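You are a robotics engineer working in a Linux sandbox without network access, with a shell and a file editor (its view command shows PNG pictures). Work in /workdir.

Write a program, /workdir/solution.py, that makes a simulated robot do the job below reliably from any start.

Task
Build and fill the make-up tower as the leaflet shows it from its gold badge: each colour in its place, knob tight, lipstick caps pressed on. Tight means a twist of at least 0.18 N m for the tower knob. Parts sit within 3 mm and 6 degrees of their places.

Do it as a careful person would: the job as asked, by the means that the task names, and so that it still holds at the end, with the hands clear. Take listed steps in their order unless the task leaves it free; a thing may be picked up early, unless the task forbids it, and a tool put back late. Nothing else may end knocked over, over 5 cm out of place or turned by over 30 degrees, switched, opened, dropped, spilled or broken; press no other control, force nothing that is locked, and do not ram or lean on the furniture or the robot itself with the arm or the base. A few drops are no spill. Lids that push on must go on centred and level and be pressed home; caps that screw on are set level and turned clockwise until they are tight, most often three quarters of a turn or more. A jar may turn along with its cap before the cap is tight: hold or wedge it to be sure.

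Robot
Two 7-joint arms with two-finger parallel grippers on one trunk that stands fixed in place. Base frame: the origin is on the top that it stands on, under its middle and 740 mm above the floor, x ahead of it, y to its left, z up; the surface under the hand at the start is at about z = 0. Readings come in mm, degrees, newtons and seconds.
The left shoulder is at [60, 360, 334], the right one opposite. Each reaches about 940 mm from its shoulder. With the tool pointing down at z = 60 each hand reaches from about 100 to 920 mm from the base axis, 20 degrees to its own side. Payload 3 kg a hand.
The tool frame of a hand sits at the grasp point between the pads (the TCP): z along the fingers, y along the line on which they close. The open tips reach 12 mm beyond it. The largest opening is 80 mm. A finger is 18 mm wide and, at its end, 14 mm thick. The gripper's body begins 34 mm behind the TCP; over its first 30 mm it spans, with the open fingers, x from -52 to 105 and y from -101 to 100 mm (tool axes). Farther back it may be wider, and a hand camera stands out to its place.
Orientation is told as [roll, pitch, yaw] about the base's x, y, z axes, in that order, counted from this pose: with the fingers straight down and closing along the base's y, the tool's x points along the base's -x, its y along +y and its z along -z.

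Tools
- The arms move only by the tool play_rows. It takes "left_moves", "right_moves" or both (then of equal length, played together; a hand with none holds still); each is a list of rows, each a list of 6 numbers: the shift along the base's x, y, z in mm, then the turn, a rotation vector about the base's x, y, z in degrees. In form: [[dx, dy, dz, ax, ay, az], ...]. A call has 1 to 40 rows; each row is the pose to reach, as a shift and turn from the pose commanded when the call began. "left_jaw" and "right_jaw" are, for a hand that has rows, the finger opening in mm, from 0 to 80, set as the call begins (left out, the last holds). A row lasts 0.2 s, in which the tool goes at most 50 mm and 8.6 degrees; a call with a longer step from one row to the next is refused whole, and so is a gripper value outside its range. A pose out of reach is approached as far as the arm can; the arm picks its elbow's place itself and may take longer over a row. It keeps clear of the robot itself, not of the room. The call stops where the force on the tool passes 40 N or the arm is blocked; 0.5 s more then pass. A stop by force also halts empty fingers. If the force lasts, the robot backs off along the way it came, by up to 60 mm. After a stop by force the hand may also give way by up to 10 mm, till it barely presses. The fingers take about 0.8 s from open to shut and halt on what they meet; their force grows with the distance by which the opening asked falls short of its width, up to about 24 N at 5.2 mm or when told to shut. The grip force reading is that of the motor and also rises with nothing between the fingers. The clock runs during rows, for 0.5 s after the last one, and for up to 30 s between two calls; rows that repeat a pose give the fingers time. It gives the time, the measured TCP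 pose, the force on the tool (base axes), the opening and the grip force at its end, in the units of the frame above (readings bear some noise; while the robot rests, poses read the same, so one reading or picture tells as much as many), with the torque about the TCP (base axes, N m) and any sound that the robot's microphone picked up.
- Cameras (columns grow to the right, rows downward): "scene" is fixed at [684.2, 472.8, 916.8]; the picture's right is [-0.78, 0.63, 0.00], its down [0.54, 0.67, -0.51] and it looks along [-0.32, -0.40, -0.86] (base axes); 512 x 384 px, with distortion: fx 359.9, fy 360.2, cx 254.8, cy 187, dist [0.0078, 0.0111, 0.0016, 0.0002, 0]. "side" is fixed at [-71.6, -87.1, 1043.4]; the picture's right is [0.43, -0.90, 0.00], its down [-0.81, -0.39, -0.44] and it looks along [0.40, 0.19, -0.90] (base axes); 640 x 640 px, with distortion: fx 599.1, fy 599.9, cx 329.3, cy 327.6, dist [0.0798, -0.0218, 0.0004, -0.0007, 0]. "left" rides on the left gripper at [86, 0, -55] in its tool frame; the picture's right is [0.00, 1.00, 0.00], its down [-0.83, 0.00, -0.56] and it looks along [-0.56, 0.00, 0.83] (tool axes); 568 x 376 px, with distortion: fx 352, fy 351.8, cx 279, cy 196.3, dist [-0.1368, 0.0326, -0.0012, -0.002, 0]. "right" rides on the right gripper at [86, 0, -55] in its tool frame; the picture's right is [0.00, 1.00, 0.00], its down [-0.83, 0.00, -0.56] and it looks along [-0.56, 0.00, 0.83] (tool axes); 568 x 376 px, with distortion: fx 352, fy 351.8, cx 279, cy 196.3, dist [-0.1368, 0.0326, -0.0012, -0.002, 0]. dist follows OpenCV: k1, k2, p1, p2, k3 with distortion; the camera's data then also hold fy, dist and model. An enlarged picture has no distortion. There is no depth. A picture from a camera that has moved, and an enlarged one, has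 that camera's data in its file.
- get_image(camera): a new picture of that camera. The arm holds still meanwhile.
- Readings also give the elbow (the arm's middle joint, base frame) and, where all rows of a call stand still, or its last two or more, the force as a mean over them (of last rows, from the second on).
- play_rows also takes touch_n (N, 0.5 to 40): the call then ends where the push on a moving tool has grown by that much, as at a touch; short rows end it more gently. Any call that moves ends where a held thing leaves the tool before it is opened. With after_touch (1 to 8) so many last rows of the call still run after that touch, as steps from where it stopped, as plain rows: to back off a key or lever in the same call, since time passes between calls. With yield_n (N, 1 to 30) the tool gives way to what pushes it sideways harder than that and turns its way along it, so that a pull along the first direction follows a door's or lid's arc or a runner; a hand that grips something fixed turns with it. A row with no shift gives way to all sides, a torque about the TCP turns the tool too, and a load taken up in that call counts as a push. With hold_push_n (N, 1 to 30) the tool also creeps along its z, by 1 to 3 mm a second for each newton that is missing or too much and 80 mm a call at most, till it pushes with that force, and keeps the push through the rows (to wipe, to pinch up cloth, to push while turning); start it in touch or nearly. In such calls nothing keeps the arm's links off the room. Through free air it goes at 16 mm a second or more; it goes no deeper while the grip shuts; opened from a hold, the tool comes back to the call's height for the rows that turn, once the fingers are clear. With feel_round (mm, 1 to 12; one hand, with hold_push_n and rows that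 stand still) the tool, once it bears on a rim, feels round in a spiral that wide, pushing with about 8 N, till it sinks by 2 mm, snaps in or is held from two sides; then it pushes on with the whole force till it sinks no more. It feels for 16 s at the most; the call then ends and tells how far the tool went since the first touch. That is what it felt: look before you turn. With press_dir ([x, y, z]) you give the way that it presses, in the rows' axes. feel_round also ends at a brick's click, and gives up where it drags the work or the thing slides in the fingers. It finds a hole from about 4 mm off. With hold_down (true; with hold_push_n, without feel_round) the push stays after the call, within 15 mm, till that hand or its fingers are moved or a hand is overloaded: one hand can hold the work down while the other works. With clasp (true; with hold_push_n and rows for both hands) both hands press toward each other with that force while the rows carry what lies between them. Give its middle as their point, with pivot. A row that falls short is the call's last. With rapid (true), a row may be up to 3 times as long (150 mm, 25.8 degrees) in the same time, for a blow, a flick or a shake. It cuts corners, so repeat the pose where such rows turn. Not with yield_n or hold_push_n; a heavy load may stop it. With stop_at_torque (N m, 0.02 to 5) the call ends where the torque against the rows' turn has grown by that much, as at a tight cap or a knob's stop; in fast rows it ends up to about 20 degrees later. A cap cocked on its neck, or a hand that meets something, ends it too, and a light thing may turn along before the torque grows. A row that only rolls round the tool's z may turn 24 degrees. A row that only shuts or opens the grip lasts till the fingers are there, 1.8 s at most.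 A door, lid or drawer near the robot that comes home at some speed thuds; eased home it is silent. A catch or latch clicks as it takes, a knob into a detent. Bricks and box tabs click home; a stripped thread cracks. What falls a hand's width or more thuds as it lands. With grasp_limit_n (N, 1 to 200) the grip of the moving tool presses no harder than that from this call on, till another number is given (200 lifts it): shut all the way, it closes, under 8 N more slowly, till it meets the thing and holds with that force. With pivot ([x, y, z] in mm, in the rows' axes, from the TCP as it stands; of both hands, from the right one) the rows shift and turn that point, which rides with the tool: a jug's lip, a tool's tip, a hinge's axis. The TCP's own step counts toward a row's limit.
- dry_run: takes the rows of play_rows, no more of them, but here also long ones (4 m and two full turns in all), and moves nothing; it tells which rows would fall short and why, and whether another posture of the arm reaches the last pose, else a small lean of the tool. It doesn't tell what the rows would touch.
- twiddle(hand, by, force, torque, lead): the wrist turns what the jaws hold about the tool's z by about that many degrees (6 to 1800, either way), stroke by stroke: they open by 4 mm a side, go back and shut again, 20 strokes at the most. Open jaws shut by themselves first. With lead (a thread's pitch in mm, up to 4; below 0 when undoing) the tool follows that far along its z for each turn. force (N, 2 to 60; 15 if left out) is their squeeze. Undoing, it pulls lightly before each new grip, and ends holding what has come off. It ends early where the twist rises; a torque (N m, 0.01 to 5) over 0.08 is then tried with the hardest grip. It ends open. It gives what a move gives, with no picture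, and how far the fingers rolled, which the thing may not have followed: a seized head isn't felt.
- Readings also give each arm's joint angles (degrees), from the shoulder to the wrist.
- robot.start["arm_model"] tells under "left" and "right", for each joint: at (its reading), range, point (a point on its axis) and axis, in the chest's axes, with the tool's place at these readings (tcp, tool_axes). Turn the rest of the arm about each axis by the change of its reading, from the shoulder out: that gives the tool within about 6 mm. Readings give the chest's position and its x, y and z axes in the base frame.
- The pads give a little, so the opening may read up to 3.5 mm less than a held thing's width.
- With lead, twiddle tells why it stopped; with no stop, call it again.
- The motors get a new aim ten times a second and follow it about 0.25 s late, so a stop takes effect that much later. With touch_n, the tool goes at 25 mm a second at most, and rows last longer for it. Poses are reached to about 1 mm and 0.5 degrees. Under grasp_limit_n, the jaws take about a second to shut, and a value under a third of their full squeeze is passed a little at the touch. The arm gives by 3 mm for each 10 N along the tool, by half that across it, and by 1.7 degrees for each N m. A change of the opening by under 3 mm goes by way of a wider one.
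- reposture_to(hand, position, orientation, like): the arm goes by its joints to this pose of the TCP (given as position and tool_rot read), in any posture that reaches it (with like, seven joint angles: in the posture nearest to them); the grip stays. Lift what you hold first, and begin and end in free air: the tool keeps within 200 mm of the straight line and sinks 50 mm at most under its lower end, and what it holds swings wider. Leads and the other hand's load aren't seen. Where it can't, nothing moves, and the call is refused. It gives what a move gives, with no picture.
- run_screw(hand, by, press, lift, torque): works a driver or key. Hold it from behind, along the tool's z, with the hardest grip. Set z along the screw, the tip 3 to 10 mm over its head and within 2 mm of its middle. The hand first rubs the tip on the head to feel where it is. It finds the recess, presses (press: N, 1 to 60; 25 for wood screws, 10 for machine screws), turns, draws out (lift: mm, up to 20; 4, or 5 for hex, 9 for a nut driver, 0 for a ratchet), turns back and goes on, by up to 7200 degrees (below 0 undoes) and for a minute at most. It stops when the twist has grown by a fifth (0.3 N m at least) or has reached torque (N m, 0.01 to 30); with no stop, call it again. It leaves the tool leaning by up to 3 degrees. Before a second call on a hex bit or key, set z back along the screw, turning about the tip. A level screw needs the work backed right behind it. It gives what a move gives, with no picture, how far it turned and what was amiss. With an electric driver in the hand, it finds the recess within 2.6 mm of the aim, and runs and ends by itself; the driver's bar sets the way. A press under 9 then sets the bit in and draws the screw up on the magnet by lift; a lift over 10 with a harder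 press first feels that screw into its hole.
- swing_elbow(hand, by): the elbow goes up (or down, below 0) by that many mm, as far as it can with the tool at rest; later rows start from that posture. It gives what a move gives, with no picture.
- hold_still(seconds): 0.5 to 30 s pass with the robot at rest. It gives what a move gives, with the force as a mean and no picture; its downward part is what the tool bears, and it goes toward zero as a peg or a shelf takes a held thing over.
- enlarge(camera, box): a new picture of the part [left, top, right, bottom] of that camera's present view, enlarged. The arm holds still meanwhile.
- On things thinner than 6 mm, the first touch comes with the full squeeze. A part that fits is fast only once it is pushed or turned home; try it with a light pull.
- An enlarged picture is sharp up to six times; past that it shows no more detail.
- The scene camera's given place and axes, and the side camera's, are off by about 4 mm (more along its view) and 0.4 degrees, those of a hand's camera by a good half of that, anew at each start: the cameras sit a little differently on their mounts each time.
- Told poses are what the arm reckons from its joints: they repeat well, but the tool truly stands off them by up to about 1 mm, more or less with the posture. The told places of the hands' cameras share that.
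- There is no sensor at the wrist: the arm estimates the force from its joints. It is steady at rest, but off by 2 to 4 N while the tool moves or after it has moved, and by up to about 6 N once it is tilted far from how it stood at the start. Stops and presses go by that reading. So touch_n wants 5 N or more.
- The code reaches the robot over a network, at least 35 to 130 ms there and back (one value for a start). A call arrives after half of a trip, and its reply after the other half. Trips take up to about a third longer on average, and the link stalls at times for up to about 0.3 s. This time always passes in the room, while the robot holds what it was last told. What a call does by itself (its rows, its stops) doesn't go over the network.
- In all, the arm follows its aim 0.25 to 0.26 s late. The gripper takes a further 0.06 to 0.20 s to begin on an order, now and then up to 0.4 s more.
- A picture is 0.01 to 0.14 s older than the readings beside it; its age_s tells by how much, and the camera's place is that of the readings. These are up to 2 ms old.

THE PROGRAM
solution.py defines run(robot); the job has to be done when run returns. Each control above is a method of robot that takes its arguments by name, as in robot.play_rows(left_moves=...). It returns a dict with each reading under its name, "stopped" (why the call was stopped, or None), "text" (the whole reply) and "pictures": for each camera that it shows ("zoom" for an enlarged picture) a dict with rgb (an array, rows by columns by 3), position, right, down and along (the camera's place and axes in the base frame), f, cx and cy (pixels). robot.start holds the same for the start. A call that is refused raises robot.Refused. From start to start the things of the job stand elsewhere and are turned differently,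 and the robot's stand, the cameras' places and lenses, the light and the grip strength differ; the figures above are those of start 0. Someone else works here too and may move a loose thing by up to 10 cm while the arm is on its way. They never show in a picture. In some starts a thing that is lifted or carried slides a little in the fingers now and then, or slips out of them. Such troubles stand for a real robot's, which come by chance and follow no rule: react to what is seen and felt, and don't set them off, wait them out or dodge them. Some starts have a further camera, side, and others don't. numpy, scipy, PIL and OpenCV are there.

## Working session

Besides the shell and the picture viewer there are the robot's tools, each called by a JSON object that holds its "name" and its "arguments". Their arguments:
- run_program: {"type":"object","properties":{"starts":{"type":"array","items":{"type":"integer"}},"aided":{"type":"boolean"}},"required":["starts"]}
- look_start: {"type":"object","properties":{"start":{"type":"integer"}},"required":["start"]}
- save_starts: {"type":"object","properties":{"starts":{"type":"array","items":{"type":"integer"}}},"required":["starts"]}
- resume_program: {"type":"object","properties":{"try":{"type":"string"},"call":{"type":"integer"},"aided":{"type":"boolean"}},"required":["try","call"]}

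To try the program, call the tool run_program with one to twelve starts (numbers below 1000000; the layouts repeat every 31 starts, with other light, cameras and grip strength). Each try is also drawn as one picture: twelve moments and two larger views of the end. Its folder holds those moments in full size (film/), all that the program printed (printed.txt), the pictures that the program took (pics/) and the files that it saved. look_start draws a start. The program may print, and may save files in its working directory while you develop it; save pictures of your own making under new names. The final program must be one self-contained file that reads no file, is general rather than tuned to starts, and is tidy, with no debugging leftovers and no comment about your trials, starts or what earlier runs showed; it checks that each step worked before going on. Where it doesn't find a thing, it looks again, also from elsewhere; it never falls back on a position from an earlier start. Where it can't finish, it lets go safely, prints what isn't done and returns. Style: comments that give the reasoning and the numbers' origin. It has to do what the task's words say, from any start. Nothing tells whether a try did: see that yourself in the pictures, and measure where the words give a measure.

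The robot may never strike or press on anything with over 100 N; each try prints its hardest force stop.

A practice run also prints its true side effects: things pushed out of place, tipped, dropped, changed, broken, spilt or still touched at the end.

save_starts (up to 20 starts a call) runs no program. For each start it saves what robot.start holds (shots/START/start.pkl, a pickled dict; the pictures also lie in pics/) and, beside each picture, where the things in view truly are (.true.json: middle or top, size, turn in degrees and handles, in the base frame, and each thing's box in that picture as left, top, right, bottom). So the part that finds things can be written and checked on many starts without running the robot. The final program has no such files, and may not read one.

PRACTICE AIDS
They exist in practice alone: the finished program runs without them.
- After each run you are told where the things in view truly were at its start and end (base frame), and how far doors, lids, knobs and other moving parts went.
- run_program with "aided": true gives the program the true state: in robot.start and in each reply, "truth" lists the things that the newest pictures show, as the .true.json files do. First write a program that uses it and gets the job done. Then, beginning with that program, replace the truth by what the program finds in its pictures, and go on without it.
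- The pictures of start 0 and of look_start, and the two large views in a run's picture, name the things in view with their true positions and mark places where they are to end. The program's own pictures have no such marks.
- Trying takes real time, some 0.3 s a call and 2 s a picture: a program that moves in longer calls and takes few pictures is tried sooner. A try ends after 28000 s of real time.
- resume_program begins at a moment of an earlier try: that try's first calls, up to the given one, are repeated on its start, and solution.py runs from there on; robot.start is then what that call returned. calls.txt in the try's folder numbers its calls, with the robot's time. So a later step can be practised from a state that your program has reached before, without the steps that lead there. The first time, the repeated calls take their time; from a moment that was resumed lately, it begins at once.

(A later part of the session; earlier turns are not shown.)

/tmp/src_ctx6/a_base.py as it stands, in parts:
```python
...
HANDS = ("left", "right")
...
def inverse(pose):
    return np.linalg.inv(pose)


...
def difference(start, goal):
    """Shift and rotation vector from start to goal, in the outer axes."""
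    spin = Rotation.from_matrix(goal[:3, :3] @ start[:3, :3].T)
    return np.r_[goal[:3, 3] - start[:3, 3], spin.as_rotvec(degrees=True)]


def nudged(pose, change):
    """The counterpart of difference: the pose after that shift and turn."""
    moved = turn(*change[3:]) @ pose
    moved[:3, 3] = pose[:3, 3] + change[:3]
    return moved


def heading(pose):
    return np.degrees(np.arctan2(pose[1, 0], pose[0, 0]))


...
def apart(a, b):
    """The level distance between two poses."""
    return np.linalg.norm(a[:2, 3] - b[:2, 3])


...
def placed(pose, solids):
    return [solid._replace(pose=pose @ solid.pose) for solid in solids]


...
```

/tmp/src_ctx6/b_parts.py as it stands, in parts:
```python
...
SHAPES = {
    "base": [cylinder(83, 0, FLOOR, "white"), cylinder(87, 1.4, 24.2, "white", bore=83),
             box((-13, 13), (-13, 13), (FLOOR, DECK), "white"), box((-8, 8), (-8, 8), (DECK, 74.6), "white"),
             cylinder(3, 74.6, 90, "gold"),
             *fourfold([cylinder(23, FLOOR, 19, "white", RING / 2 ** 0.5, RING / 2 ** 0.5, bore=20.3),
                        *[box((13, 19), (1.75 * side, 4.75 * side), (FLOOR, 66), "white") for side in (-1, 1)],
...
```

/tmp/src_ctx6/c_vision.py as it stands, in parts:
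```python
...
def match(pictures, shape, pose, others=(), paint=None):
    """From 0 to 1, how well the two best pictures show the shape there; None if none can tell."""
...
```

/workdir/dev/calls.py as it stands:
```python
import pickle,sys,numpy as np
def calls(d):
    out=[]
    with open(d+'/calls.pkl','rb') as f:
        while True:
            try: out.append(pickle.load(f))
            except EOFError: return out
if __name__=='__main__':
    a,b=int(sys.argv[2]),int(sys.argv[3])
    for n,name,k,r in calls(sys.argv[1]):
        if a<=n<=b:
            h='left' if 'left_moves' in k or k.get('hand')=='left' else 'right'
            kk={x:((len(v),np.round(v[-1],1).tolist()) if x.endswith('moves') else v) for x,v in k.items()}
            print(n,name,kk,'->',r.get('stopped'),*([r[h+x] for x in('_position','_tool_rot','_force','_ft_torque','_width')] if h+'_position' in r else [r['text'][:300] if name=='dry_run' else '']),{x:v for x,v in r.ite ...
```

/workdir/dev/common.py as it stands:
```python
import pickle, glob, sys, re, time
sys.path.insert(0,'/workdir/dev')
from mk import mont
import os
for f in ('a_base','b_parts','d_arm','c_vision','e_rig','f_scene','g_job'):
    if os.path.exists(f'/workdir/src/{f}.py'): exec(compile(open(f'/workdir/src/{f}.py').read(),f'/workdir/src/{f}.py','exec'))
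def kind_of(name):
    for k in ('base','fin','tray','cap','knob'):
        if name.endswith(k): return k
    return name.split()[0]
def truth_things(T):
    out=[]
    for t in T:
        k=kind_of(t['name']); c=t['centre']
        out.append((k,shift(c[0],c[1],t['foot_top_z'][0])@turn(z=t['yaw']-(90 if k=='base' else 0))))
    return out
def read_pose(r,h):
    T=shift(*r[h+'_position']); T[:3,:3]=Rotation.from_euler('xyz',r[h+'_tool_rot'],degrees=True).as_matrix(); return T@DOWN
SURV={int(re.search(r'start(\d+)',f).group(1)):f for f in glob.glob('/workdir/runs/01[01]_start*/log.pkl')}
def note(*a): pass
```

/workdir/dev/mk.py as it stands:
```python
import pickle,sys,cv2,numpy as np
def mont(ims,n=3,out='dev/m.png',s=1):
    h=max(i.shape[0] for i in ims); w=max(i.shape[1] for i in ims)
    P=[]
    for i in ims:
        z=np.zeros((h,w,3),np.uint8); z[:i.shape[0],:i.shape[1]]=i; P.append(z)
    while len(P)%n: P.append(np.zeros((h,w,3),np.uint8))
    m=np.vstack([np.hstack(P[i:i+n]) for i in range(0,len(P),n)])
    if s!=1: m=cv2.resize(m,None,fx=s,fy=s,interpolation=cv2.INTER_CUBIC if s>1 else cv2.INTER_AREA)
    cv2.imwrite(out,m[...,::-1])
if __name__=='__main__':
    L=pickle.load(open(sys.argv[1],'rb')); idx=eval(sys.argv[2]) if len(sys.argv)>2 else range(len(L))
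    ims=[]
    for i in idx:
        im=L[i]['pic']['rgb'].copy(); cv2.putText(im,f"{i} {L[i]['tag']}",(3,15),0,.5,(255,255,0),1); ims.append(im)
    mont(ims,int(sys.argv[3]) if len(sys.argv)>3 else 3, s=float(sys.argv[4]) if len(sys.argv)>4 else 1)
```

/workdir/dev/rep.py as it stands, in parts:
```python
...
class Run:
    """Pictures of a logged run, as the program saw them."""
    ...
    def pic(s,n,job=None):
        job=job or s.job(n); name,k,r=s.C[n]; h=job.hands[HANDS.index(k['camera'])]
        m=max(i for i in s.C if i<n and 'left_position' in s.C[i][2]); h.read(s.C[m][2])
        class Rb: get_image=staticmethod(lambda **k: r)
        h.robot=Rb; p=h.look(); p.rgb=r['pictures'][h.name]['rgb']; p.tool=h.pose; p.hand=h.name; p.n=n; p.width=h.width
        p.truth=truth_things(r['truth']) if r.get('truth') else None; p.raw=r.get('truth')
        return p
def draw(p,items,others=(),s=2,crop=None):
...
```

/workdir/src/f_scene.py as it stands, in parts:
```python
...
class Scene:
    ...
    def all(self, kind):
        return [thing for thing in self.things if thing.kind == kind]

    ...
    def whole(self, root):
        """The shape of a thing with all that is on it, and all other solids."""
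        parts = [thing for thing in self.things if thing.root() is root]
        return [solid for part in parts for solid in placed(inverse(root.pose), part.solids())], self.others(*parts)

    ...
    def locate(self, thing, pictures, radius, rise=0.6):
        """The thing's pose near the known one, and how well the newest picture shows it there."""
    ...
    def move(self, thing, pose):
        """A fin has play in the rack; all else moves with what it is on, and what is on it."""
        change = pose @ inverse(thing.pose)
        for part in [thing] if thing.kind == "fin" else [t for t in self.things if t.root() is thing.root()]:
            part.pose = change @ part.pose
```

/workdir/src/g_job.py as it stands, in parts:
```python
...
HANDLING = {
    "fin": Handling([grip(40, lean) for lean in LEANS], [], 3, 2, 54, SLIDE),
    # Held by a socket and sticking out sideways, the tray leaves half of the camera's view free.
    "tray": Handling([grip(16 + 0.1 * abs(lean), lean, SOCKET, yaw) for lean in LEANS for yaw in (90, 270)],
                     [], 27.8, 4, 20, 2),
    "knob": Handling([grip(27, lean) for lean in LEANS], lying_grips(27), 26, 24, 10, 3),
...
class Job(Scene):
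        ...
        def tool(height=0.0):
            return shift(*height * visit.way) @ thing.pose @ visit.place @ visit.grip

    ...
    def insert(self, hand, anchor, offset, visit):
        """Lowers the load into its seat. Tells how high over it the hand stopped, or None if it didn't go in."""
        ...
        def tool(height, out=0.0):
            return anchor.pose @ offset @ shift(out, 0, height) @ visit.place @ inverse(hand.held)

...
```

```bash
cd /workdir; for n in 0 1 4 5; do echo == $n; grep -E "TOWER|TROUBLE|ASIDE|DROPPED|twist|UNTW|STOP|END|again|still" runs/025_start$n/notes.txt | cut -c1-150 | head -50; done
```

```text
== 0
112 TOWER right 10.3 <199.2 34.5 0.0|-175.7> <299.2 14.5 0.0|-85.7> 0.00
166 UNTWIST right [43.1 -53.0 -29.4 120.5 -24.2 107.0 16.9] [-14.0 -40.9 -0.40 122.2 -0.50 98.7 -14.5] None
190 TROUBLE Lost("the blue pot isn't where it was")
344 twist 0.27 True
511 END real 1338 in calls 1256 sim 826.7 cpu 71
== 1
177 DROPPED blue <224.3 -55.8 79.8|77.4 s0.1> stopped in row 5 (right hand): the held thing left the tool; the commanded pose is now the measured one 
177 TROUBLE Lost("the blue pot isn't where it was")
204 TROUBLE Lost("the base isn't where it was")
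214 again base [-0.98 0.73 0.00 0.00 0.00 0.22] 0.52
223 still there base 0.44
358 twist 0.22 False
378 twist 0.29 True
496 TROUBLE Lost("the tray isn't where it was")
505 again base [0.05 0.02 0.00 0.00 0.00 -0.11] 0.46
514 still there tray 0.38
550 TROUBLE Lost("the tray isn't where it was")
560 again base [0.14 0.10 0.00 0.00 0.00 0.04] 0.47
569 still there tray 0.36
575 TROUBLE Lost("the tray isn't where it was")
585 again base [-1.22 0.84 0.00 0.00 0.00 1.20] 0.46
594 still there tray 0.38
598 TROUBLE Lost("the tray isn't where it was")
608 again base [-0.43 -0.13 0.00 0.00 0.00 -0.24] 0.46
617 still there tray 0.41
623 TROUBLE Lost("the tray isn't where it was")
633 again base [-1.32 0.61 0.00 0.00 0.00 1.12] 0.48
642 still there tray 0.37
646 TROUBLE Lost("the tray isn't where it was")
656 again base [-0.13 0.18 0.00 0.00 0.00 -0.30] 0.47
665 still there tray 0.40
668 DROPPED cap <390.4 -73.8 263.5|95.4 s9.0> stopped in row 16 (right hand): the held thing left the tool; the commanded pose is now the measured one
668 TROUBLE Lost("the cap isn't where it was")
704 TROUBLE Lost("the cap isn't where it was")
704 STOPPED the cap isn't where it was
705 END real 2214 in calls 1984 sim 1230.2 cpu 218
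== 4
158 ASIDE
176 DROPPED yellow <494.0 136.4 190.7|-38.4 s0.2> stopped in row 11 (left hand): the held thing left the tool; the commanded pose is now the measured 
176 TROUBLE Lost("the yellow pot isn't where it was")
199 TROUBLE Lost("the base isn't where it was")
211 again base [-0.68 0.28 0.00 0.00 0.00 -10.1] 0.51
219 still there base 0.48
221 UNTWIST right [120.8 47.7 -156.0 121.2 18.0 103.1 -38.1] [-13.9 -40.9 -0.60 122.2 -0.40 98.8 -14.7] None
236 TROUBLE Lost("the base isn't where it was")
248 again base [-0.30 0.36 0.00 0.00 0.00 -4.2] 0.54
256 still there base 0.51
258 UNTWIST right [40.7 -51.7 -28.7 120.4 -23.1 106.4 15.1] [-14.1 -40.9 -0.50 122.2 -0.30 98.7 -14.3] None
271 TROUBLE Lost("the base isn't where it was")
283 again base [-1.77 15.0 0.00 0.00 0.00 -8.2] 0.52
291 still there base 0.50
293 UNTWIST right [41.9 -52.3 -29.0 120.4 -23.7 106.7 15.9] [-14.2 -41.0 -0.40 122.2 -0.40 98.6 -14.7] None
411 twist 0.02 False
448 twist -0.15 False
501 twist 0.26 True
636 TROUBLE Lost("the tray isn't where it was")
648 again base [-0.79 -0.48 0.00 0.00 0.00 0.03] 0.45
656 still there tray 0.40
658 UNTWIST right [39.0 -51.2 -28.1 120.6 -22.4 105.8 14.1] [-14.3 -40.8 -0.40 122.1 -0.20 98.8 -14.8] None
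661 TROUBLE Lost("the tray isn't where it was")
673 again base [0.08 -0.07 0.00 0.00 0.00 0.03] 0.44
681 still there tray 0.38
683 UNTWIST right [41.1 -51.9 -28.8 120.4 -23.3 106.6 15.5] [-14.0 -40.9 -0.40 122.2 -0.40 98.6 -14.4] None
686 TROUBLE Lost("the tray isn't where it was")
698 again base [0.10 -0.06 0.00 0.00 0.00 0.09] 0.45
706 still there tray 0.38
708 UNTWIST right [41.2 -52.2 -28.8 120.5 -23.3 106.4 15.4] [-14.0 -41.1 -0.50 122.3 -0.50 98.6 -14.6] None
711 TROUBLE Lost("the tray isn't where it was")
723 again base [0.03 0.11 0.00 0.00 0.00 0.14] 0.45
731 still there tray 0.37
733 UNTWIST right [41.2 -52.1 -28.9 120.4 -23.4 106.4 15.4] [-14.1 -41.0 -0.50 122.2 -0.30 98.7 -14.6] None
736 TROUBLE Lost("the tray isn't where it was")
748 again base [-0.16 -0.14 0.00 0.00 0.00 0.12] 0.45
756 still there tray 0.39
758 UNTWIST right [41.3 -52.1 -29.0 120.5 -23.4 106.5 15.7] [-14.2 -40.8 -0.40 122.1 -0.30 98.9 -14.6] None
761 TROUBLE Lost("the tray isn't where it was")
773 again base [-0.01 -0.04 0.00 0.00 0.00 0.06] 0.45
781 still there tray 0.39
783 UNTWIST right [41.4 -51.9 -28.9 120.3 -23.3 106.7 15.6] [-14.2 -40.9 -0.40 122.1 -0.30 98.7 -14.6] None
786 TROUBLE Lost("the tray isn't where it was")
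786 STOPPED the tray isn't where it was
793 END real 2897 in calls 2672 sim 1646.7 cpu 215
== 5
315 twist 0.41 True
479 END real 1293 in calls 1220 sim 782.9 cpu 56
```

View /workdir/runs/025_start0/film.png

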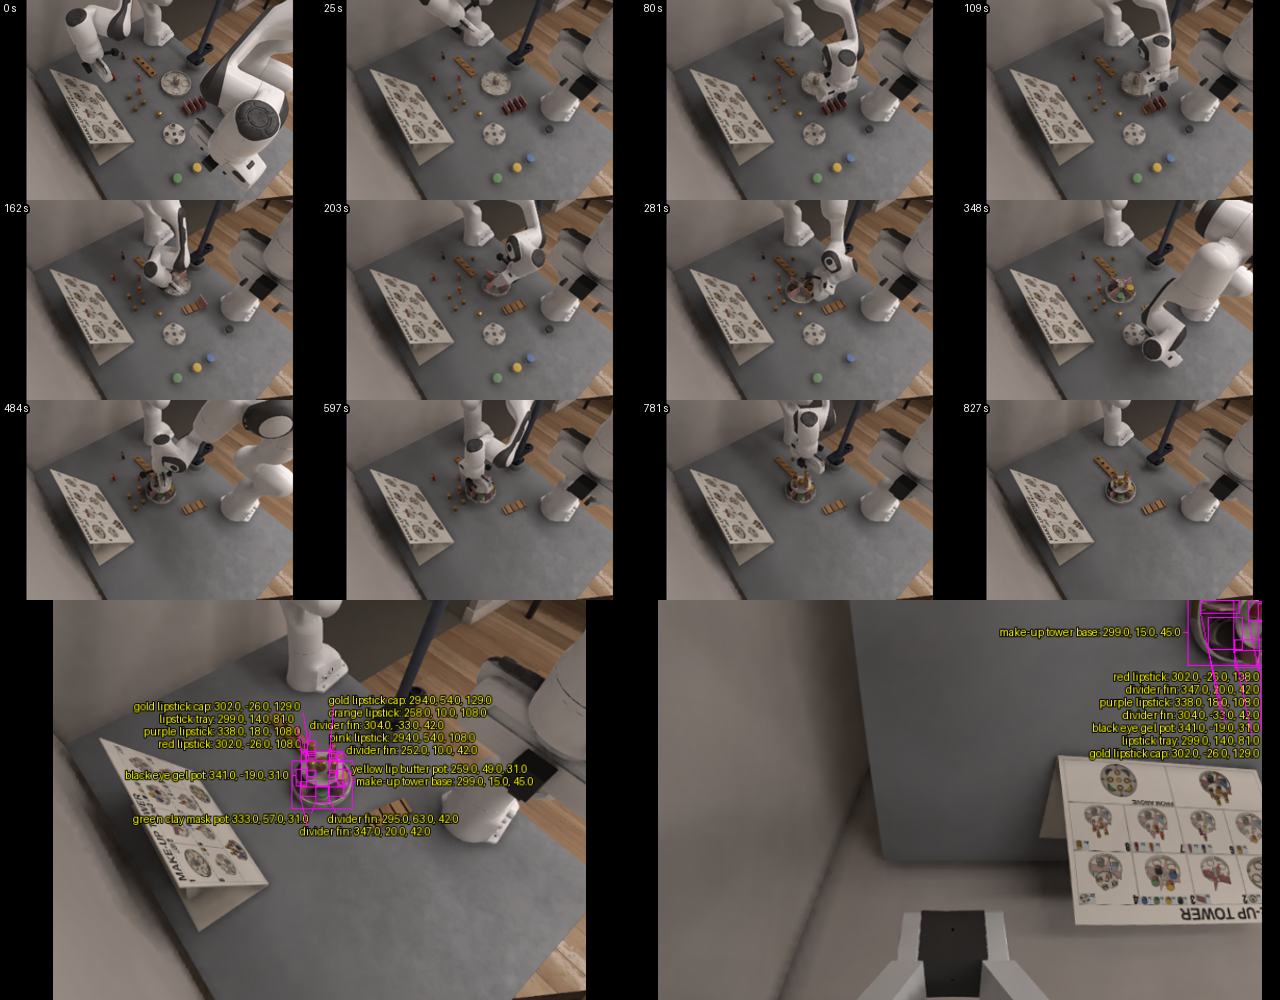

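```bash
cd /workdir; awk '$1>=140 && $1<=300' runs/025_start4/notes.txt | grep -v badge | cut -c1-170
```

```text
141 locate base [-1.05 -0.12 -0.53 0.00 0.00 -0.32] 0.42
143 locate base [0.09 0.01 -0.53 0.00 0.00 -0.03] 0.45
144 down True [0.56 0.05 4.4 -0.19 0.08 0.04] [-0.50 -2.40 1.70] None
145 FELT  [-4.3 1.35 4.4 -0.05 0.07 2.61] [-2.70 -5.5 11.3] None
146 FELT  [-11.4 -0.45 4.5 0.30 -0.49 6.4] [5.5 5.7 5.9] None
147 FELT  [-14.2 2.55 4.4 -0.03 0.33 8.3] [-4.8 -1.10 7.2] None
151 locate base [-9.9 5.1 -0.56 0.00 0.00 -2.60] 0.22
153 locate base [0.13 0.07 -0.47 0.00 0.00 -1.54] 0.23
154 down True [-1.24 -0.62 7.2 -0.06 -0.27 -0.06] [-2.70 -1.30 1.00] None
155 FELT  [-5.5 -1.52 4.3 0.25 -0.18 2.30] [6.8 1.20 7.3] None
156 FELT  [-8.8 -0.02 4.6 -0.16 0.56 5.1] [-2.20 -7.1 6.4] None
157 FELT  [-16.8 -0.42 4.3 -0.14 0.69 5.9] [-3.1 -11.9 11.2] None
158 ASIDE
162 aside [0.49 0.11 9.5 0.14 -0.14 0.08]
164 plan directly yellow left <380.0 360.0 0.0|-45.0> 22.0 1.05 3.1 53.2 [0.00 0.00 1.00]
169 locate yellow [0.34 1.02 0.28 0.00 0.00 -0.03] 0.96
171 locate yellow [-0.06 -0.05 0.39 0.00 0.00 -0.04] 0.94
173 grasp None 37.8 [0.31 -0.07 0.45 -0.19 0.00 -0.16] [-1.00 0.40 -0.10]
176 DROPPED yellow <494.0 136.4 190.7|-38.4 s0.2> stopped in row 11 (left hand): the held thing left the tool; the commanded pose is now the measured one thud
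176 TROUBLE Lost("the yellow pot isn't where it was")
185 yellow [[0.90 <435.1 299.9 0.0|0.3>] [0.01 <-18.9 98.8 0.0|0.0>]]
185 plan directly yellow left <435.1 299.9 0.0|0.3> 22.0 0.89 3.1 53.2 [0.00 0.00 1.00]
189 locate yellow [0.48 0.65 0.24 0.00 0.00 -0.02] 0.95
191 locate yellow [-0.17 0.05 0.39 0.00 0.00 -0.04] 0.93
193 grasp None 37.8 [0.49 -0.11 0.25 -0.00 0.10 -0.23] [-3.0 0.20 -0.10]
197 locate base [-9.2 4.8 -0.66 0.00 0.00 -0.59] 0.21
199 locate base [-0.01 -0.22 -0.65 0.00 0.00 -0.57] 0.18
199 TROUBLE Lost("the base isn't where it was")
211 again base [-0.68 0.28 0.00 0.00 0.00 -10.1] 0.51
219 still there base 0.48
221 UNTWIST right [120.8 47.7 -156.0 121.2 18.0 103.1 -38.1] [-13.9 -40.9 -0.60 122.2 -0.40 98.8 -14.7] None
224 locate base [0.23 -0.14 -0.15 0.00 0.00 0.28] 0.38
226 locate base [-0.05 -0.04 -0.33 0.00 0.00 -0.07] 0.37
227 down True [0.24 0.55 3.1 -0.16 0.03 0.19] [0.40 -0.20 0.10] None
228 FELT  [-0.06 6.6 2.38 -0.25 -0.01 1.89] [-5.1 -3.1 7.6] None
229 FELT  [-1.56 9.7 2.58 0.47 -0.40 1.13] [4.7 2.60 5.3] None
230 FELT  [-6.7 12.7 2.28 0.45 -0.11 0.54] [2.50 -4.2 5.7] None
234 locate base [-2.62 16.1 -0.41 0.00 0.00 -1.28] 0.21
236 locate base [0.12 0.08 -0.48 0.00 0.00 -0.76] 0.18
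236 TROUBLE Lost("the base isn't where it was")
248 again base [-0.30 0.36 0.00 0.00 0.00 -4.2] 0.54
256 still there base 0.51
258 UNTWIST right [40.7 -51.7 -28.7 120.4 -23.1 106.4 15.1] [-14.1 -40.9 -0.50 122.2 -0.30 98.7 -14.3] None
261 locate base [0.60 -0.40 -0.42 0.00 0.00 -0.03] 0.34
263 locate base [-0.04 -0.01 -0.54 0.00 0.00 -0.02] 0.37
264 down True [0.68 -0.36 4.8 -0.22 -0.07 -0.06] [-2.10 1.30 0.60] None
265 FELT  [-1.82 3.3 4.3 -0.05 0.37 1.69] [-7.9 -1.20 11.2] None
266 FELT  [-3.6 8.0 4.0 0.16 0.35 2.85] [-5.9 0.00 9.0] None
267 FELT  [-6.3 11.7 4.2 -0.09 -0.13 3.1] [5.1 2.00 7.2] None
271 locate base [-1.29 14.8 -0.45 0.00 0.00 -0.97] 0.20
271 TROUBLE Lost("the base isn't where it was")
283 again base [-1.77 15.0 0.00 0.00 0.00 -8.2] 0.52
291 still there base 0.50
293 UNTWIST right [41.9 -52.3 -29.0 120.4 -23.7 106.7 15.9] [-14.2 -41.0 -0.40 122.2 -0.40 98.6 -14.7] None
296 locate base [0.16 -0.50 -0.62 0.00 0.00 -0.04] 0.34
298 locate base [0.09 0.06 -0.43 0.00 0.00 -0.09] 0.36
299 down True [0.27 0.38 4.3 0.07 0.01 0.12] [-1.70 0.20 1.80] None
300 FELT stopped in row 5 (left hand): it sank and bears ag [2.57 0.88 4.3 0.10 -0.17 1.15] [-0.90 0.30 -0.40] None
```

```bash
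cd /workdir; for n in 0 5 1 4; do echo == $n; awk '/twist.*True/{f=1} f' runs/025_start$n/notes.txt | grep -E "locate tray|sits|down|FELT|pressed|DONE" | awk '/locate tray/{printf "%s ",$NF; next} /sits/{printf "[s %s %s] ",$3,$NF; next} /down/{printf "(dn %s %s) ",$6,$NF; next} /FELT/{printf "FELT ";next} /pressed/{printf "(pr %s %s) ",$4,$5; next} {print "| " $1}' | cut -c1-200; echo; done
```

```text
== 0
0.49 | 347
0.41 0.45 (dn -0.53 None) 0.37 [s purple 0.29] | 366
0.47 0.48 (dn 0.37 None) 0.47 [s pink 0.47] | 385
0.44 0.39 (dn -0.66 None) 0.41 [s orange 0.46] | 404
0.39 0.41 (dn -0.36 None) 0.37 [s red 0.68] | 423
0.26 0.25 (dn 0.22 snap) 0.27 [s cap 0.77] (pr 0.46 None) | 445
0.38 0.38 (dn 0.33 snap) 0.35 [s cap 0.80] (pr 0.67 None) | 467
0.38 0.37 (dn -0.36 snap) 0.37 [s cap 0.63] (pr 0.64 None) | 488
0.28 0.31 (dn 0.17 snap) 0.30 [s cap 0.67] (pr 0.23 None) | 510

== 5
0.54 | 318
0.63 0.66 (dn 0.08 None) 0.58 [s purple 0.34] | 336
0.55 0.65 (dn 0.08 None) 0.54 [s pink 0.70] | 357
0.39 0.40 (dn -0.33 None) 0.30 [s orange 0.47] | 376
0.38 0.41 (dn -0.02 None) 0.35 [s red 0.61] | 394
0.35 0.36 (dn -0.07 snap) 0.35 [s cap 0.76] (pr 1.30 None) | 415
0.28 0.26 (dn -0.22 snap) 0.29 [s cap 0.77] (pr 0.80 None) | 436
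0.36 0.38 (dn 6.5 snap) 0.33 [s cap 0.75] (pr 0.90 None) | 457
0.34 0.41 (dn -0.29 snap) 0.36 [s cap 0.67] (pr 0.59 None) | 478

== 1
0.52 | 381
0.43 0.45 (dn 0.10 None) 0.38 [s purple 0.33] | 399
0.47 0.46 (dn 0.05 None) 0.41 [s pink 0.61] | 418
0.39 0.36 (dn -0.36 None) 0.32 [s orange 0.42] | 436
0.40 0.42 (dn 0.08 None) 0.35 [s red 0.58] | 455
0.45 0.47 (dn 0.07 snap) 0.41 [s cap 0.80] (pr 0.50 None) | 477
0.30 0.27 (dn -0.06 snap) 0.23 | 514
0.34 0.42 (dn 0.21 snap) 0.33 [s cap 0.90] (pr 0.39 None) | 537
0.23 0.25 0.18 0.23 0.27 0.17 0.24 

== 4
0.48 | 504
0.44 0.42 (dn -0.05 None) 0.45 [s purple 0.34] | 523
0.40 0.42 (dn -0.18 None) 0.44 [s pink 0.46] | 542
0.40 0.40 (dn 0.09 None) 0.37 [s orange 0.57] | 561
0.41 0.39 (dn -0.20 None) 0.38 [s red 0.64] | 579
0.35 0.37 (dn 7.7 snap) 0.36 [s cap 0.59] (pr 0.60 None) | 601
0.33 0.39 (dn 0.12 snap) 0.34 [s cap 0.76] (pr 0.40 None) | 622
0.27 0.21 0.21 0.24 0.21 0.24 0.21 0.22 
```

```bash
cd /workdir; python3 - <<'EOF'
import sys; sys.path.insert(0,'dev')
from calls import calls
import glob
for n,name,k,r in calls('runs/025_start4'):
    if n in (145,155,228,300): print(n, r['stopped'], '|', r['text'][:420].replace('\n',' / '), {x for x in r if not x.startswith(('left','right'))})
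EOF
awk '$1>=300 && $1<=330' runs/025_start4/notes.txt | cut -c1-150; grep -h -c FELT runs/02[0-5]*/notes.txt | tr '\n' ' '; echo; for f in runs/021*/notes.txt runs/025*/notes.txt; do awk '/ plan /{k=($3=="directly"||$3=="by_a_spot")?$4:$3} / down /{printf "%s:%s ",k,$6} /FELT/{printf "F "}' $f; echo; done
```

```text
145 None | time: 265.6 / left_position: [359.5, 440.3, 560.1] / left_tool_rot: [0.1, 0.1, 0.1] / left_force: [-2.3, -0.1, -1.6] / left_mean force: [-1.84, 0.8, -0.92] / left_ft_torque: [-0.06, -0.26, 0.31] / left_width: 0.0 / left_finger_force: 32.2 / left_joint angles: [22.6, -45.7, -20.9, 121.4, -15.2, 102.0, 4.5] / left_elbow: [-88.0, 452.9, 609.9] / right_position: [497.7, -2.9, 50.6] / right_tool_rot: [0.0, 22.0, -49.4] / right_force: [-2.7, -5.5 {'text', 'the right tool went since the first touch', 'chest axes', 'stopped', 'chest position', 'time', 'pictures', 'truth'}
155 None | time: 324.0 / left_position: [359.5, 440.3, 560.1] / left_tool_rot: [0.1, 0.1, 0.1] / left_force: [-0.8, 0.2, -1.2] / left_mean force: [-0.97, 0.55, -0.31] / left_ft_torque: [-0.03, -0.14, 0.22] / left_width: 0.0 / left_finger_force: 32.4 / left_joint angles: [22.5, -45.6, -20.8, 121.4, -15.2, 102.0, 4.5] / left_elbow: [-88.0, 452.9, 609.9] / right_position: [483.5, -2.9, 50.5] / right_tool_rot: [0.4, 22.1, -53.7] / right_force: [6.8, 1.2,  {'text', 'the right tool went since the first touch', 'chest axes', 'stopped', 'chest position', 'time', 'pictures', 'truth'}
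228 None | time: 501.8 / left_position: [470.6, 5.2, 48.7] / left_tool_rot: [-0.1, 21.8, -64.9] / left_force: [-5.1, -3.1, 7.6] / left_mean force: [-0.47, -0.35, 6.86] / left_ft_torque: [0.38, -0.03, 0.05] / left_width: 37.5 / left_finger_force: 42.4 / left_joint angles: [36.5, 35.4, 6.7, 110.7, -14.4, 55.5, -11.7] / left_elbow: [254.9, 204.0, 544.2] / right_position: [359.5, -439.7, 559.6] / right_tool_rot: [0.0, 0.0, 0.3] / right_force: [-1.0, 1.4,  {'text', 'chest axes', 'stopped', 'chest position', 'time', 'pictures', 'truth', 'the left tool went since the first touch'}
300 stopped in row 5 (left hand): it sank and bears again, or is held from two sides; the commanded pose is now the measured one | time: 736.6 / left_position: [456.7, 26.4, 50.6] / left_tool_rot: [0.2, 22.1, -79.4] / left_force: [-0.9, 0.3, -0.4] / left_mean force: [-1.8, 1.48, 8.14] / left_ft_torque: [-0.09, -0.18, 0.28] / left_width: 37.5 / left_finger_force: 42.6 / left_joint angles: [34.2, 31.5, 9.2, 118.2, -23.2, 51.2, -18.7] / left_elbow: [247.0, 217.0, 560.9] / right_position: [360.1, -439.8, 560.0] / right_tool_rot: [-0.2, -0.2, 0.2] / right_force: [-0.1, -1.6 {'text', 'chest axes', 'stopped', 'stopped in row 5 (left hand)', 'chest position', 'time', 'pictures', 'truth', 'the left tool went since the first touch'}
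300 FELT stopped in row 5 (left hand): it sank and bears ag [2.57 0.88 4.3 0.10 -0.17 1.15] [-0.90 0.30 -0.40] None
303 locate base [2.68 0.19 -0.47 0.00 0.00 -0.48] 0.34
303 sits yellow [0.42 0.94 -0.17 0.00 0.00 0.00] 0.47
305 pressed yellow 0.10 None
306 DONE 6
306 plan directly green right <234.0 389.0 0.0|0.7> 45.0 1.42 3.8 53.2 [0.69 -0.17 0.71]
311 locate green [-1.81 -0.55 -0.43 0.00 0.00 0.03] 0.92
313 locate green [0.44 -0.01 0.15 0.00 0.00 0.04] 0.97
315 grasp None 37.8 [0.06 0.16 0.13 -0.16 -0.06 0.24] [-0.30 -2.90 1.50]
320 locate base [-0.27 0.72 -0.17 0.00 0.00 -0.01] 0.39
322 locate base [0.05 0.04 -0.27 0.00 0.00 0.02] 0.42
323 down True [-0.10 0.01 0.17 0.03 -0.03 0.02] [-1.30 -1.60 0.80] None
326 locate base [-0.04 0.11 -0.36 0.00 0.00 -0.13] 0.32
326 sits green [-0.35 -0.39 0.44 0.00 0.00 -0.00] 0.68
326 DONE 7
326 plan directly blue left <294.7 -10.3 0.0|0.8> 22.0 0.95 3.1 53.2 [0.00 0.00 1.00]
7 0 5 8 0 0 0 0 2 0 0 0 0 0 0 14 1 

fin:0.34 fin:0.39 fin:0.39 fin:-0.28 black:-0.05 yellow:-0.03 green:-0.38 blue:-0.14 tray:-0.32 knob:1.62 
fin:-0.16 fin:-0.43 fin:-0.36 fin:-0.18 black:-0.33 yellow:0.06 green:0.17 blue:0.01 tray:-0.13 knob:1.19 
fin:10.9 fin:10.9 fin:9.0 fin:11.7 fin:0.01 fin:-0.41 fin:-0.06 fin:-0.26 black:-0.16 yellow:0.13 green:0.50 blue:0.17 tray:-0.32 knob:2.01 
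fin:-0.21 fin:14.4 fin:14.8 fin:-0.19 fin:0.18 fin:0.26 black:2.90 F yellow:0.23 green:4.0 F blue:0.27 tray:-0.13 knob:1.94 
fin:0.14 fin:-0.31 fin:-0.52 fin:-0.49 black:0.16 yellow:0.22 green:-0.75 blue:0.15 tray:-0.28 knob:1.75 
fin:-0.23 fin:-0.16 fin:-0.24 fin:-0.15 black:0.06 yellow:-0.37 green:-0.00 blue:0.03 tray:-0.33 knob:0.69 purple:-0.53 pink:0.37 orange:-0.66 red:-0.36 cap:0.22 cap:0.33 cap:-0.36 cap:0.17 
fin:0.04 fin:0.36 fin:0.32 fin:-0.01 black:-0.11 yellow:-0.12 green:-0.23 blue:0.12 tray:-0.11 knob:1.02 purple:0.10 pink:0.05 orange:-0.36 red:0.08 cap:0.07 cap:-0.06 cap:0.21 
fin:-0.28 fin:-0.02 fin:0.08 fin:-0.03 black:5.2 F yellow:4.4 F F F yellow:7.2 F F F yellow:3.1 F F F yellow:4.8 F F F yellow:4.3 F green:0.17 blue:-0.13 tray:-0.33 knob:0.55 purple:-0.05 pink:-0.18 orange:0.09 red:-0.20 cap:7.7 cap:0.12 
fin:0.14 fin:-0.09 fin:0.03 fin:0.20 black:2.69 F yellow:0.04 green:-0.12 blue:-0.02 tray:0.39 knob:0.90 purple:0.08 pink:0.08 orange:-0.33 red:-0.02 cap:-0.07 cap:-0.22 cap:6.5 cap:-0.29 
```

```bash
cd /workdir; awk '$1>=378 && $1<=505' runs/025_start4/notes.txt | grep -E "turned|twist|torques|stroke" | cut -c1-120 | tail -50; awk '$1>=666' runs/025_start1/notes.txt | cut -c1-250; cat dev/see.py dev/rep.py
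```

```text
395 turned 270.0 the torque grew by the amount  3.7 0.00 -0.10 0.10 None
402 torques [0.12 0.13 0.13 0.12]
405 turned 6.0 None 2.70 2.72 5.2 0.29 None
406 turned 12.0 None 2.70 2.73 5.3 0.18 None
407 turned 18.0 None 2.70 2.65 5.3 0.25 None
408 turned 24.0 None 2.70 2.67 2.80 0.15 None
409 turned 30.0 None 2.70 2.68 4.4 0.08 None
410 turned 36.0 None 2.70 2.70 3.5 0.18 None
411 turned 42.0 None 2.70 2.72 3.3 0.02 None
411 twist 0.02 False
416 turned 90.0 None 3.4 3.8 9.4 0.24 None
417 turned 180.0 None 3.4 3.6 6.2 0.11 None
418 turned 270.0 None 3.4 3.5 9.1 0.05 None
424 turned 90.0 None 3.3 3.5 5.8 0.26 None
425 turned 180.0 None 3.3 3.6 6.5 0.14 None
426 turned 270.0 None 3.3 3.5 9.1 0.09 None
432 turned 90.0 None 3.3 3.2 4.9 0.08 None
433 turned 180.0 the torque grew by the amount  3.3 0.00 -0.40 0.23 None
439 torques [0.20 0.20 0.19 0.19]
442 turned 6.0 None 3.5 3.5 6.7 0.20 None
443 turned 12.0 None 3.5 3.5 6.3 0.07 None
444 turned 18.0 None 3.5 3.5 6.6 -0.02 None
445 turned 24.0 None 3.5 3.6 7.0 0.10 None
446 turned 30.0 None 3.5 3.6 7.5 0.04 None
447 turned 36.0 None 3.5 3.6 7.4 -0.05 None
448 turned 42.0 None 3.5 3.6 6.3 0.12 None
448 twist -0.15 False
453 turned 90.0 None 3.5 3.5 6.9 0.12 None
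454 turned 180.0 None 3.5 3.3 8.5 0.32 None
455 turned 270.0 None 3.5 3.5 8.2 0.03 None
461 turned 90.0 None 3.5 3.5 4.0 0.15 None
462 turned 180.0 None 3.5 3.2 8.0 0.24 None
463 turned 270.0 None 3.5 3.3 9.5 -0.07 None
469 turned 90.0 None 3.8 4.0 10.7 0.25 None
470 turned 180.0 None 3.8 4.0 10.5 0.24 None
471 turned 270.0 None 3.8 3.8 10.6 0.21 None
477 turned 90.0 None 3.0 2.95 7.5 -0.02 None
478 turned 180.0 None 3.0 3.1 9.5 0.10 None
479 turned 270.0 None 3.0 3.2 10.7 0.10 None
485 turned 90.0 None 3.3 3.3 3.6 0.15 None
486 turned 180.0 the torque grew by the amount  3.3 0.00 -1.30 0.12 None
492 torques [0.15 0.16 0.16 0.16]
495 turned 6.0 None 3.5 3.4 5.6 0.31 None
496 turned 12.0 None 3.5 3.2 6.0 0.49 None
497 turned 18.0 None 3.5 3.1 4.9 0.59 None
498 turned 24.0 None 3.5 2.97 6.1 0.34 None
499 turned 30.0 None 3.5 2.68 6.9 0.29 None
500 turned 36.0 None 3.5 2.60 3.9 0.43 None
501 turned 42.0 None 3.5 2.42 4.1 0.36 None
501 twist 0.26 True
668 DROPPED cap <390.4 -73.8 263.5|95.4 s9.0> stopped in row 16 (right hand): the held thing left the tool; the commanded pose is now the measured one thud, thud
668 TROUBLE Lost("the cap isn't where it was")
678 cap [[0.25 <517.1 23.7 0.0|0.0>] [0.10 <-76.9 -77.4 0.0|-0.0>]]
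700 cap [[0.58 <517.6 21.5 0.0|-0.0>] [0.07 <-80.0 -228.4 0.0|-0.0>]]
700 plan directly cap right <517.6 21.5 0.0|-0.0> 0.00 0.86 2.08 34.6 [0.00 0.00 1.00]
704 locate cap [-11.2 6.4 -0.02 0.00 0.00 0.00] 0.27
704 TROUBLE Lost("the cap isn't where it was")
704 STOPPED the cap isn't where it was
705 END real 2214 in calls 1984 sim 1230.2 cpu 218
# python3 dev/see.py run '[49,51]' cols scale [crop x0,y0,x1,y1]
import sys; sys.path.insert(0,'/workdir/dev')
from calls import calls
from mk import *
import glob
d=glob.glob(f'/workdir/runs/{sys.argv[1]}*')[0]; want=list(eval(sys.argv[2])); s=float(sys.argv[4]) if len(sys.argv)>4 else 1
C={n:r for n,name,k,r in calls(d)}; ims=[]
for n in want:
    for p in C[n]['pictures'].values():
        im=(255*(p['rgb']/255.)**.8).astype(np.uint8)
        if len(sys.argv)>5: x0,y0,x1,y1=eval(sys.argv[5]); im=im[y0:y1,x0:x1]
        im=cv2.resize(im,None,fx=s,fy=s,interpolation=cv2.INTER_CUBIC if s>1 else cv2.INTER_AREA); cv2.putText(im,str(n),(3,15),0,.5,(255,255,0),1); ims.append(im)
mont(ims,int(sys.argv[3]) if len(sys.argv)>3 else 3)
from common import *
from calls import calls
class Run:
    """Pictures of a logged run, as the program saw them."""
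    def __init__(s,pat):
        s.d=glob.glob(f'/workdir/runs/{pat}')[0]; s.C={n:(name,k,r) for n,name,k,r in calls(s.d)}
        s.states={int(os.path.basename(f)[6:10]):pickle.load(open(f,'rb')) for f in glob.glob(s.d+'/state_*.pkl')}
    def state(s,n):
        ks=[k for k in s.states if k<=n]; return s.states[max(ks) if ks else min(s.states)]
    def job(s,n):
        d=s.state(n)
        class Rb: start=d['start']
        job=Job(Rb)
        job.things=[Thing(t['kind'],t['pose']) for t in d['things']]
        for x,t in zip(job.things,d['things']): x.on=job.all('base')[0] if t.get('seated') else None if t.get('on') is None else job.things[t['on']]
        job.base=job.all('base')[0]
        if not hasattr(s,'cal'):
            s.cal={}
            for h in job.hands:
                ns=[n for n,(name,k,r) in s.C.items() if name=='get_image' and k['camera']==h.name]
                if len(ns) and min(s.C)<5:
                    P=[s.pic(n,job) for n in ns[:12]]; h.width=80; h.calibrate(P[:5]); s.cal[h.name]=dict(mount=h.mount,greys=h.greys,offsets=h.offsets)
                else: s.cal[h.name]={k:d['hands'][HANDS.index(h.name)][k] for k in('mount','greys','offsets')}
        for h in job.hands: vars(h).update({k:(list(v) if k!='mount' else v) for k,v in s.cal[h.name].items()})
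        return job
    def pic(s,n,job=None):
        job=job or s.job(n); name,k,r=s.C[n]; h=job.hands[HANDS.index(k['camera'])]
        m=max(i for i in s.C if i<n and 'left_position' in s.C[i][2]); h.read(s.C[m][2])
        class Rb: get_image=staticmethod(lambda **k: r)
        h.robot=Rb; p=h.look(); p.rgb=r['pictures'][h.name]['rgb']; p.tool=h.pose; p.hand=h.name; p.n=n; p.width=h.width
        p.truth=truth_things(r['truth']) if r.get('truth') else None; p.raw=r.get('truth')
        return p
def draw(p,items,others=(),s=2,crop=None):
    im=cv2.resize((255*(p.rgb/255.)**.75).astype(np.uint8),None,fx=s,fy=s,interpolation=cv2.INTER_CUBIC)
    for shape,pose in items:
        o=Outline(p,shape,pose,list(others)); px=p.pixels(carried(pose,o.points))
        if not o.count: continue
        f=o.found(px[None],o.normals*np.maximum(.6*o.scale,1.3)[:,None])[0]
        for (u,v),x in zip((px+.5)*s-.5,f): cv2.circle(im,(int(round(u)),int(round(v))),0 if s<3 else 1,(0,255,0) if x>.2 else (255,255,0) if x>-.1 else (255,0,0),-1)
    if crop: im=im[int(crop[1]*s):int(crop[3]*s),int(crop[0]*s):int(crop[2]*s)].copy()
    cv2.putText(im,str(p.n),(3,15),0,.5,(255,255,0),1); return im
def near(p,kind,pose): return min((q for k,q in p.truth if k==kind),key=lambda q:np.linalg.norm(q[:3,3]-pose[:3,3]))
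```

```bash
cd /workdir; cat > dev/t26.py <<'EOF'
import sys; sys.path.insert(0,'/workdir/dev')
from rep import *
rng=np.random.default_rng(0)
for pat in sys.argv[1:]:
    R=Run(pat); lines=[l.split() for l in open(R.d+'/notes.txt') if re.match(r'\d+ locate (base|tray) ',l)]
    out=[]
    for l in lines[::3]:
        n=int(l[0]); 
        if R.C[n][0]!='get_image': continue
        job=R.job(n); p=R.pic(n,job); tb=[q for k,q in p.truth if k=='base']
        if not tb or l[2]=='tray' and job.all('tray')[0].on is None: continue
        b=job.base; d=(heading(tb[0])-heading(b.pose)+180)%360-180
        if apart(tb[0],b.pose)>8 or abs(d)>3: continue
        # the load is left out of the scene and counted as a rider
        th=job.all(l[2])[0]; h=job.hands[HANDS.index(p.hand)]
        if 0<p.width<45 and p.width<38.5:
            k=min(HANDLING,key=lambda k:abs(HANDLING[k].width-1-p.width)); g=min(HANDLING[k].standing,key=lambda g:abs(g[2,0]-p.tool[2,0]))
            if k!='tray': p.riders=p.riders+placed(p.tool@inverse(g),SHAPES[k])
            else: continue
        pose,s0=job.locate(th,[p],12); job.move(th,pose); sh,ot=job.whole(b); s1=match([p],sh,b.pose,ot)
        bad=[]; keep=b.pose
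        for dd,a in ((25,0),(50,10),(0,10)):
            u=rng.uniform(0,6.3); job.move(b,nudged(keep,np.array([dd*np.cos(u),dd*np.sin(u),0,0,0,a])))
            pose,x0=job.locate(th,[p],12); job.move(th,pose); sh,ot=job.whole(b); x1=match([p],sh,b.pose,ot) or 0
            e=difference(keep,b.pose); bad.append('ok' if np.abs(e).max()<2 else '%.2f/%.2f'%(x0,x1))
        print(pat,n,l[2],l[-1],'%.2f whole %.2f'%(s0,s1),*bad,flush=True)
EOF
export OMP_NUM_THREADS=1; python3 dev/t26.py 025_start1 > /tmp/a.txt 2>&1 & python3 dev/t26.py 025_start4 > /tmp/b.txt 2>&1; wait; cut -c10- /tmp/a.txt /tmp/b.txt
```

```text
1 45 base 0.62 0.62 whole 0.61 ok 0.02/0.02 0.29/0.28
1 63 base 0.68 0.68 whole 0.67 0.07/0.07 0.04/0.04 0.32/0.32
1 81 base 0.46 0.46 whole 0.46 0.06/0.06 0.03/0.03 0.23/0.23
1 101 base 0.36 0.36 whole 0.36 0.07/0.07 0.01/0.01 0.20/0.20
1 120 base 0.36 0.35 whole 0.35 0.06/0.06 0.02/0.02 0.19/0.19
1 139 base 0.36 0.36 whole 0.37 0.06/0.08 0.02/0.03 0.19/0.19
1 158 base 0.40 0.40 whole 0.44 0.09/0.09 0.01/0.02 0.19/0.18
1 202 base 0.24 0.24 whole 0.25 0.04/0.05 0.04/0.04 0.19/0.17
1 229 base 0.20 0.19 whole 0.21 0.01/0.01 0.02/0.03 0.16/0.15
1 264 tray 0.49 0.49 whole 0.47 0.06/0.00 0.04/0.02 0.18/0.22
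1 273 tray 0.55 0.55 whole 0.49 0.10/0.06 0.10/0.03 0.23/0.29
1 393 tray 0.43 0.43 whole 0.49 0.03/0.02 0.03/0.03 0.13/0.29
1 412 tray 0.47 0.46 whole 0.49 0.04/0.05 0.12/0.05 0.17/0.08
1 430 tray 0.39 0.39 whole 0.42 0.04/-0.00 0.09/0.02 0.15/0.21
1 449 tray 0.40 0.41 whole 0.40 0.03/0.02 0.06/0.04 0.28/0.23
1 468 tray 0.45 0.46 whole 0.47 0.04/0.01 0.05/0.04 0.28/0.24
1 490 tray 0.30 0.29 whole 0.43 0.07/0.00 0.01/0.00 0.10/0.02
1 528 tray 0.34 0.34 whole 0.51 0.07/-0.01 0.02/0.03 0.24/0.24
1 550 tray 0.23 0.23 whole 0.40 0.03/0.00 0.04/0.01 0.24/0.32
1 598 tray 0.23 0.23 whole 0.41 0.06/0.00 0.11/0.02 0.15/0.30
1 646 tray 0.24 0.24 whole 0.41 0.12/0.01 -0.02/0.03 0.16/0.31
4 42 base 0.36 0.36 whole 0.36 0.06/0.06 0.04/0.04 0.27/0.27
4 60 base 0.55 0.55 whole 0.54 0.07/0.07 0.05/0.05 0.29/0.29
4 78 base 0.65 0.65 whole 0.63 0.05/0.05 0.03/0.03 0.31/0.30
4 98 base 0.32 0.32 whole 0.31 0.06/0.06 0.02/0.02 0.20/0.20
4 118 base 0.55 0.55 whole 0.53 0.06/0.05 0.03/0.03 0.26/0.25
4 141 base 0.42 0.42 whole 0.40 0.11/0.11 0.02/0.04 0.21/0.21
4 326 base 0.32 0.33 whole 0.35 0.04/0.03 0.03/0.04 0.21/0.19
4 346 base 0.34 0.34 whole 0.36 0.04/0.04 0.07/0.08 0.22/0.20
4 379 tray 0.49 0.48 whole 0.44 0.08/0.06 0.08/0.04 0.21/0.25
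4 389 tray 0.53 0.55 whole 0.46 0.03/-0.02 0.07/0.06 0.19/0.22
4 519 tray 0.42 0.42 whole 0.37 0.05/0.02 0.06/0.01 0.21/0.29
4 538 tray 0.42 0.43 whole 0.43 0.04/0.01 0.11/0.06 0.27/0.30
4 557 tray 0.40 0.38 whole 0.49 0.09/0.03 0.08/0.01 0.16/0.06
4 575 tray 0.39 0.39 whole 0.45 0.07/0.04 0.07/0.02 0.20/0.23
4 594 tray 0.37 0.36 whole 0.39 0.05/0.02 0.03/-0.00 0.21/0.22
4 615 tray 0.39 0.37 whole 0.47 0.03/0.00 0.09/0.01 0.35/0.32
4 636 tray 0.21 0.21 whole 0.45 0.05/0.08 0.07/0.04 0.19/0.24
4 711 tray 0.21 0.21 whole 0.45 0.05/0.01 0.07/0.03 0.27/0.31
4 786 tray 0.22 0.22 whole 0.46 0.06/0.06 0.11/0.05 0.26/0.30
```

```bash
cd /workdir; cat > dev/t27.py <<'EOF'
import sys; sys.path.insert(0,'/workdir/dev')
from rep import *
R=Run('025_start1'); ims=[]
for n in (204,229):
    job=R.job(n); p=R.pic(n,job); b=job.base
    g=min(HANDLING['blue'].standing,key=lambda g:abs(g[2,0]-p.tool[2,0])); p.riders=p.riders+placed(p.tool@inverse(g),SHAPES['blue'])
    pose,s=job.locate(b,[p],12); job.move(b,pose); sh,ot=job.whole(b); print(n,s,pose[:3,3],heading(pose),[ (q[:3,3],heading(q)) for k,q in p.truth if k=='base'])
    ims.append(draw(p,[(sh,b.pose)],ot,1.4))
mont(ims,2)
EOF
OMP_NUM_THREADS=1 python3 dev/t27.py; awk '$1>=195 && $1<=232' runs/025_start1/notes.txt | grep -E "locate|down"; cat dev/mk.py
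```

```text
204 0.20595089896907345 [350.4236911   -0.39271179   0.        ] 179.67657342642005 [(array([350.,   0.,   0.]), np.float64(-180.0))]
229 0.19472835259371624 [350.45329445  -0.53163527   0.        ] 179.8079631962559 [(array([350.,   0.,   0.]), np.float64(-180.0))]
196 locate blue [0.17 -0.07 -0.25 0.00 0.00 0.03] 0.96
202 locate base [0.59 -0.78 -0.25 0.00 0.00 -0.28] 0.24
204 locate base [0.00 0.10 -0.15 0.00 0.00 0.04] 0.20
227 locate base [0.77 -0.51 -0.37 0.00 0.00 -0.10] 0.28
229 locate base [-0.01 0.10 -0.29 0.00 0.00 0.02] 0.20
230 down True [0.51 -0.36 0.12 0.03 0.11 0.00] [-1.20 -0.70 3.3] None
import pickle,sys,cv2,numpy as np
def mont(ims,n=3,out='dev/m.png',s=1):
    h=max(i.shape[0] for i in ims); w=max(i.shape[1] for i in ims)
    P=[]
    for i in ims:
        z=np.zeros((h,w,3),np.uint8); z[:i.shape[0],:i.shape[1]]=i; P.append(z)
    while len(P)%n: P.append(np.zeros((h,w,3),np.uint8))
    m=np.vstack([np.hstack(P[i:i+n]) for i in range(0,len(P),n)])
    if s!=1: m=cv2.resize(m,None,fx=s,fy=s,interpolation=cv2.INTER_CUBIC if s>1 else cv2.INTER_AREA)
    cv2.imwrite(out,m[...,::-1])
if __name__=='__main__':
    L=pickle.load(open(sys.argv[1],'rb')); idx=eval(sys.argv[2]) if len(sys.argv)>2 else range(len(L))
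    ims=[]
    for i in idx:
        im=L[i]['pic']['rgb'].copy(); cv2.putText(im,f"{i} {L[i]['tag']}",(3,15),0,.5,(255,255,0),1); ims.append(im)
    mont(ims,int(sys.argv[3]) if len(sys.argv)>3 else 3, s=float(sys.argv[4]) if len(sys.argv)>4 else 1)
```

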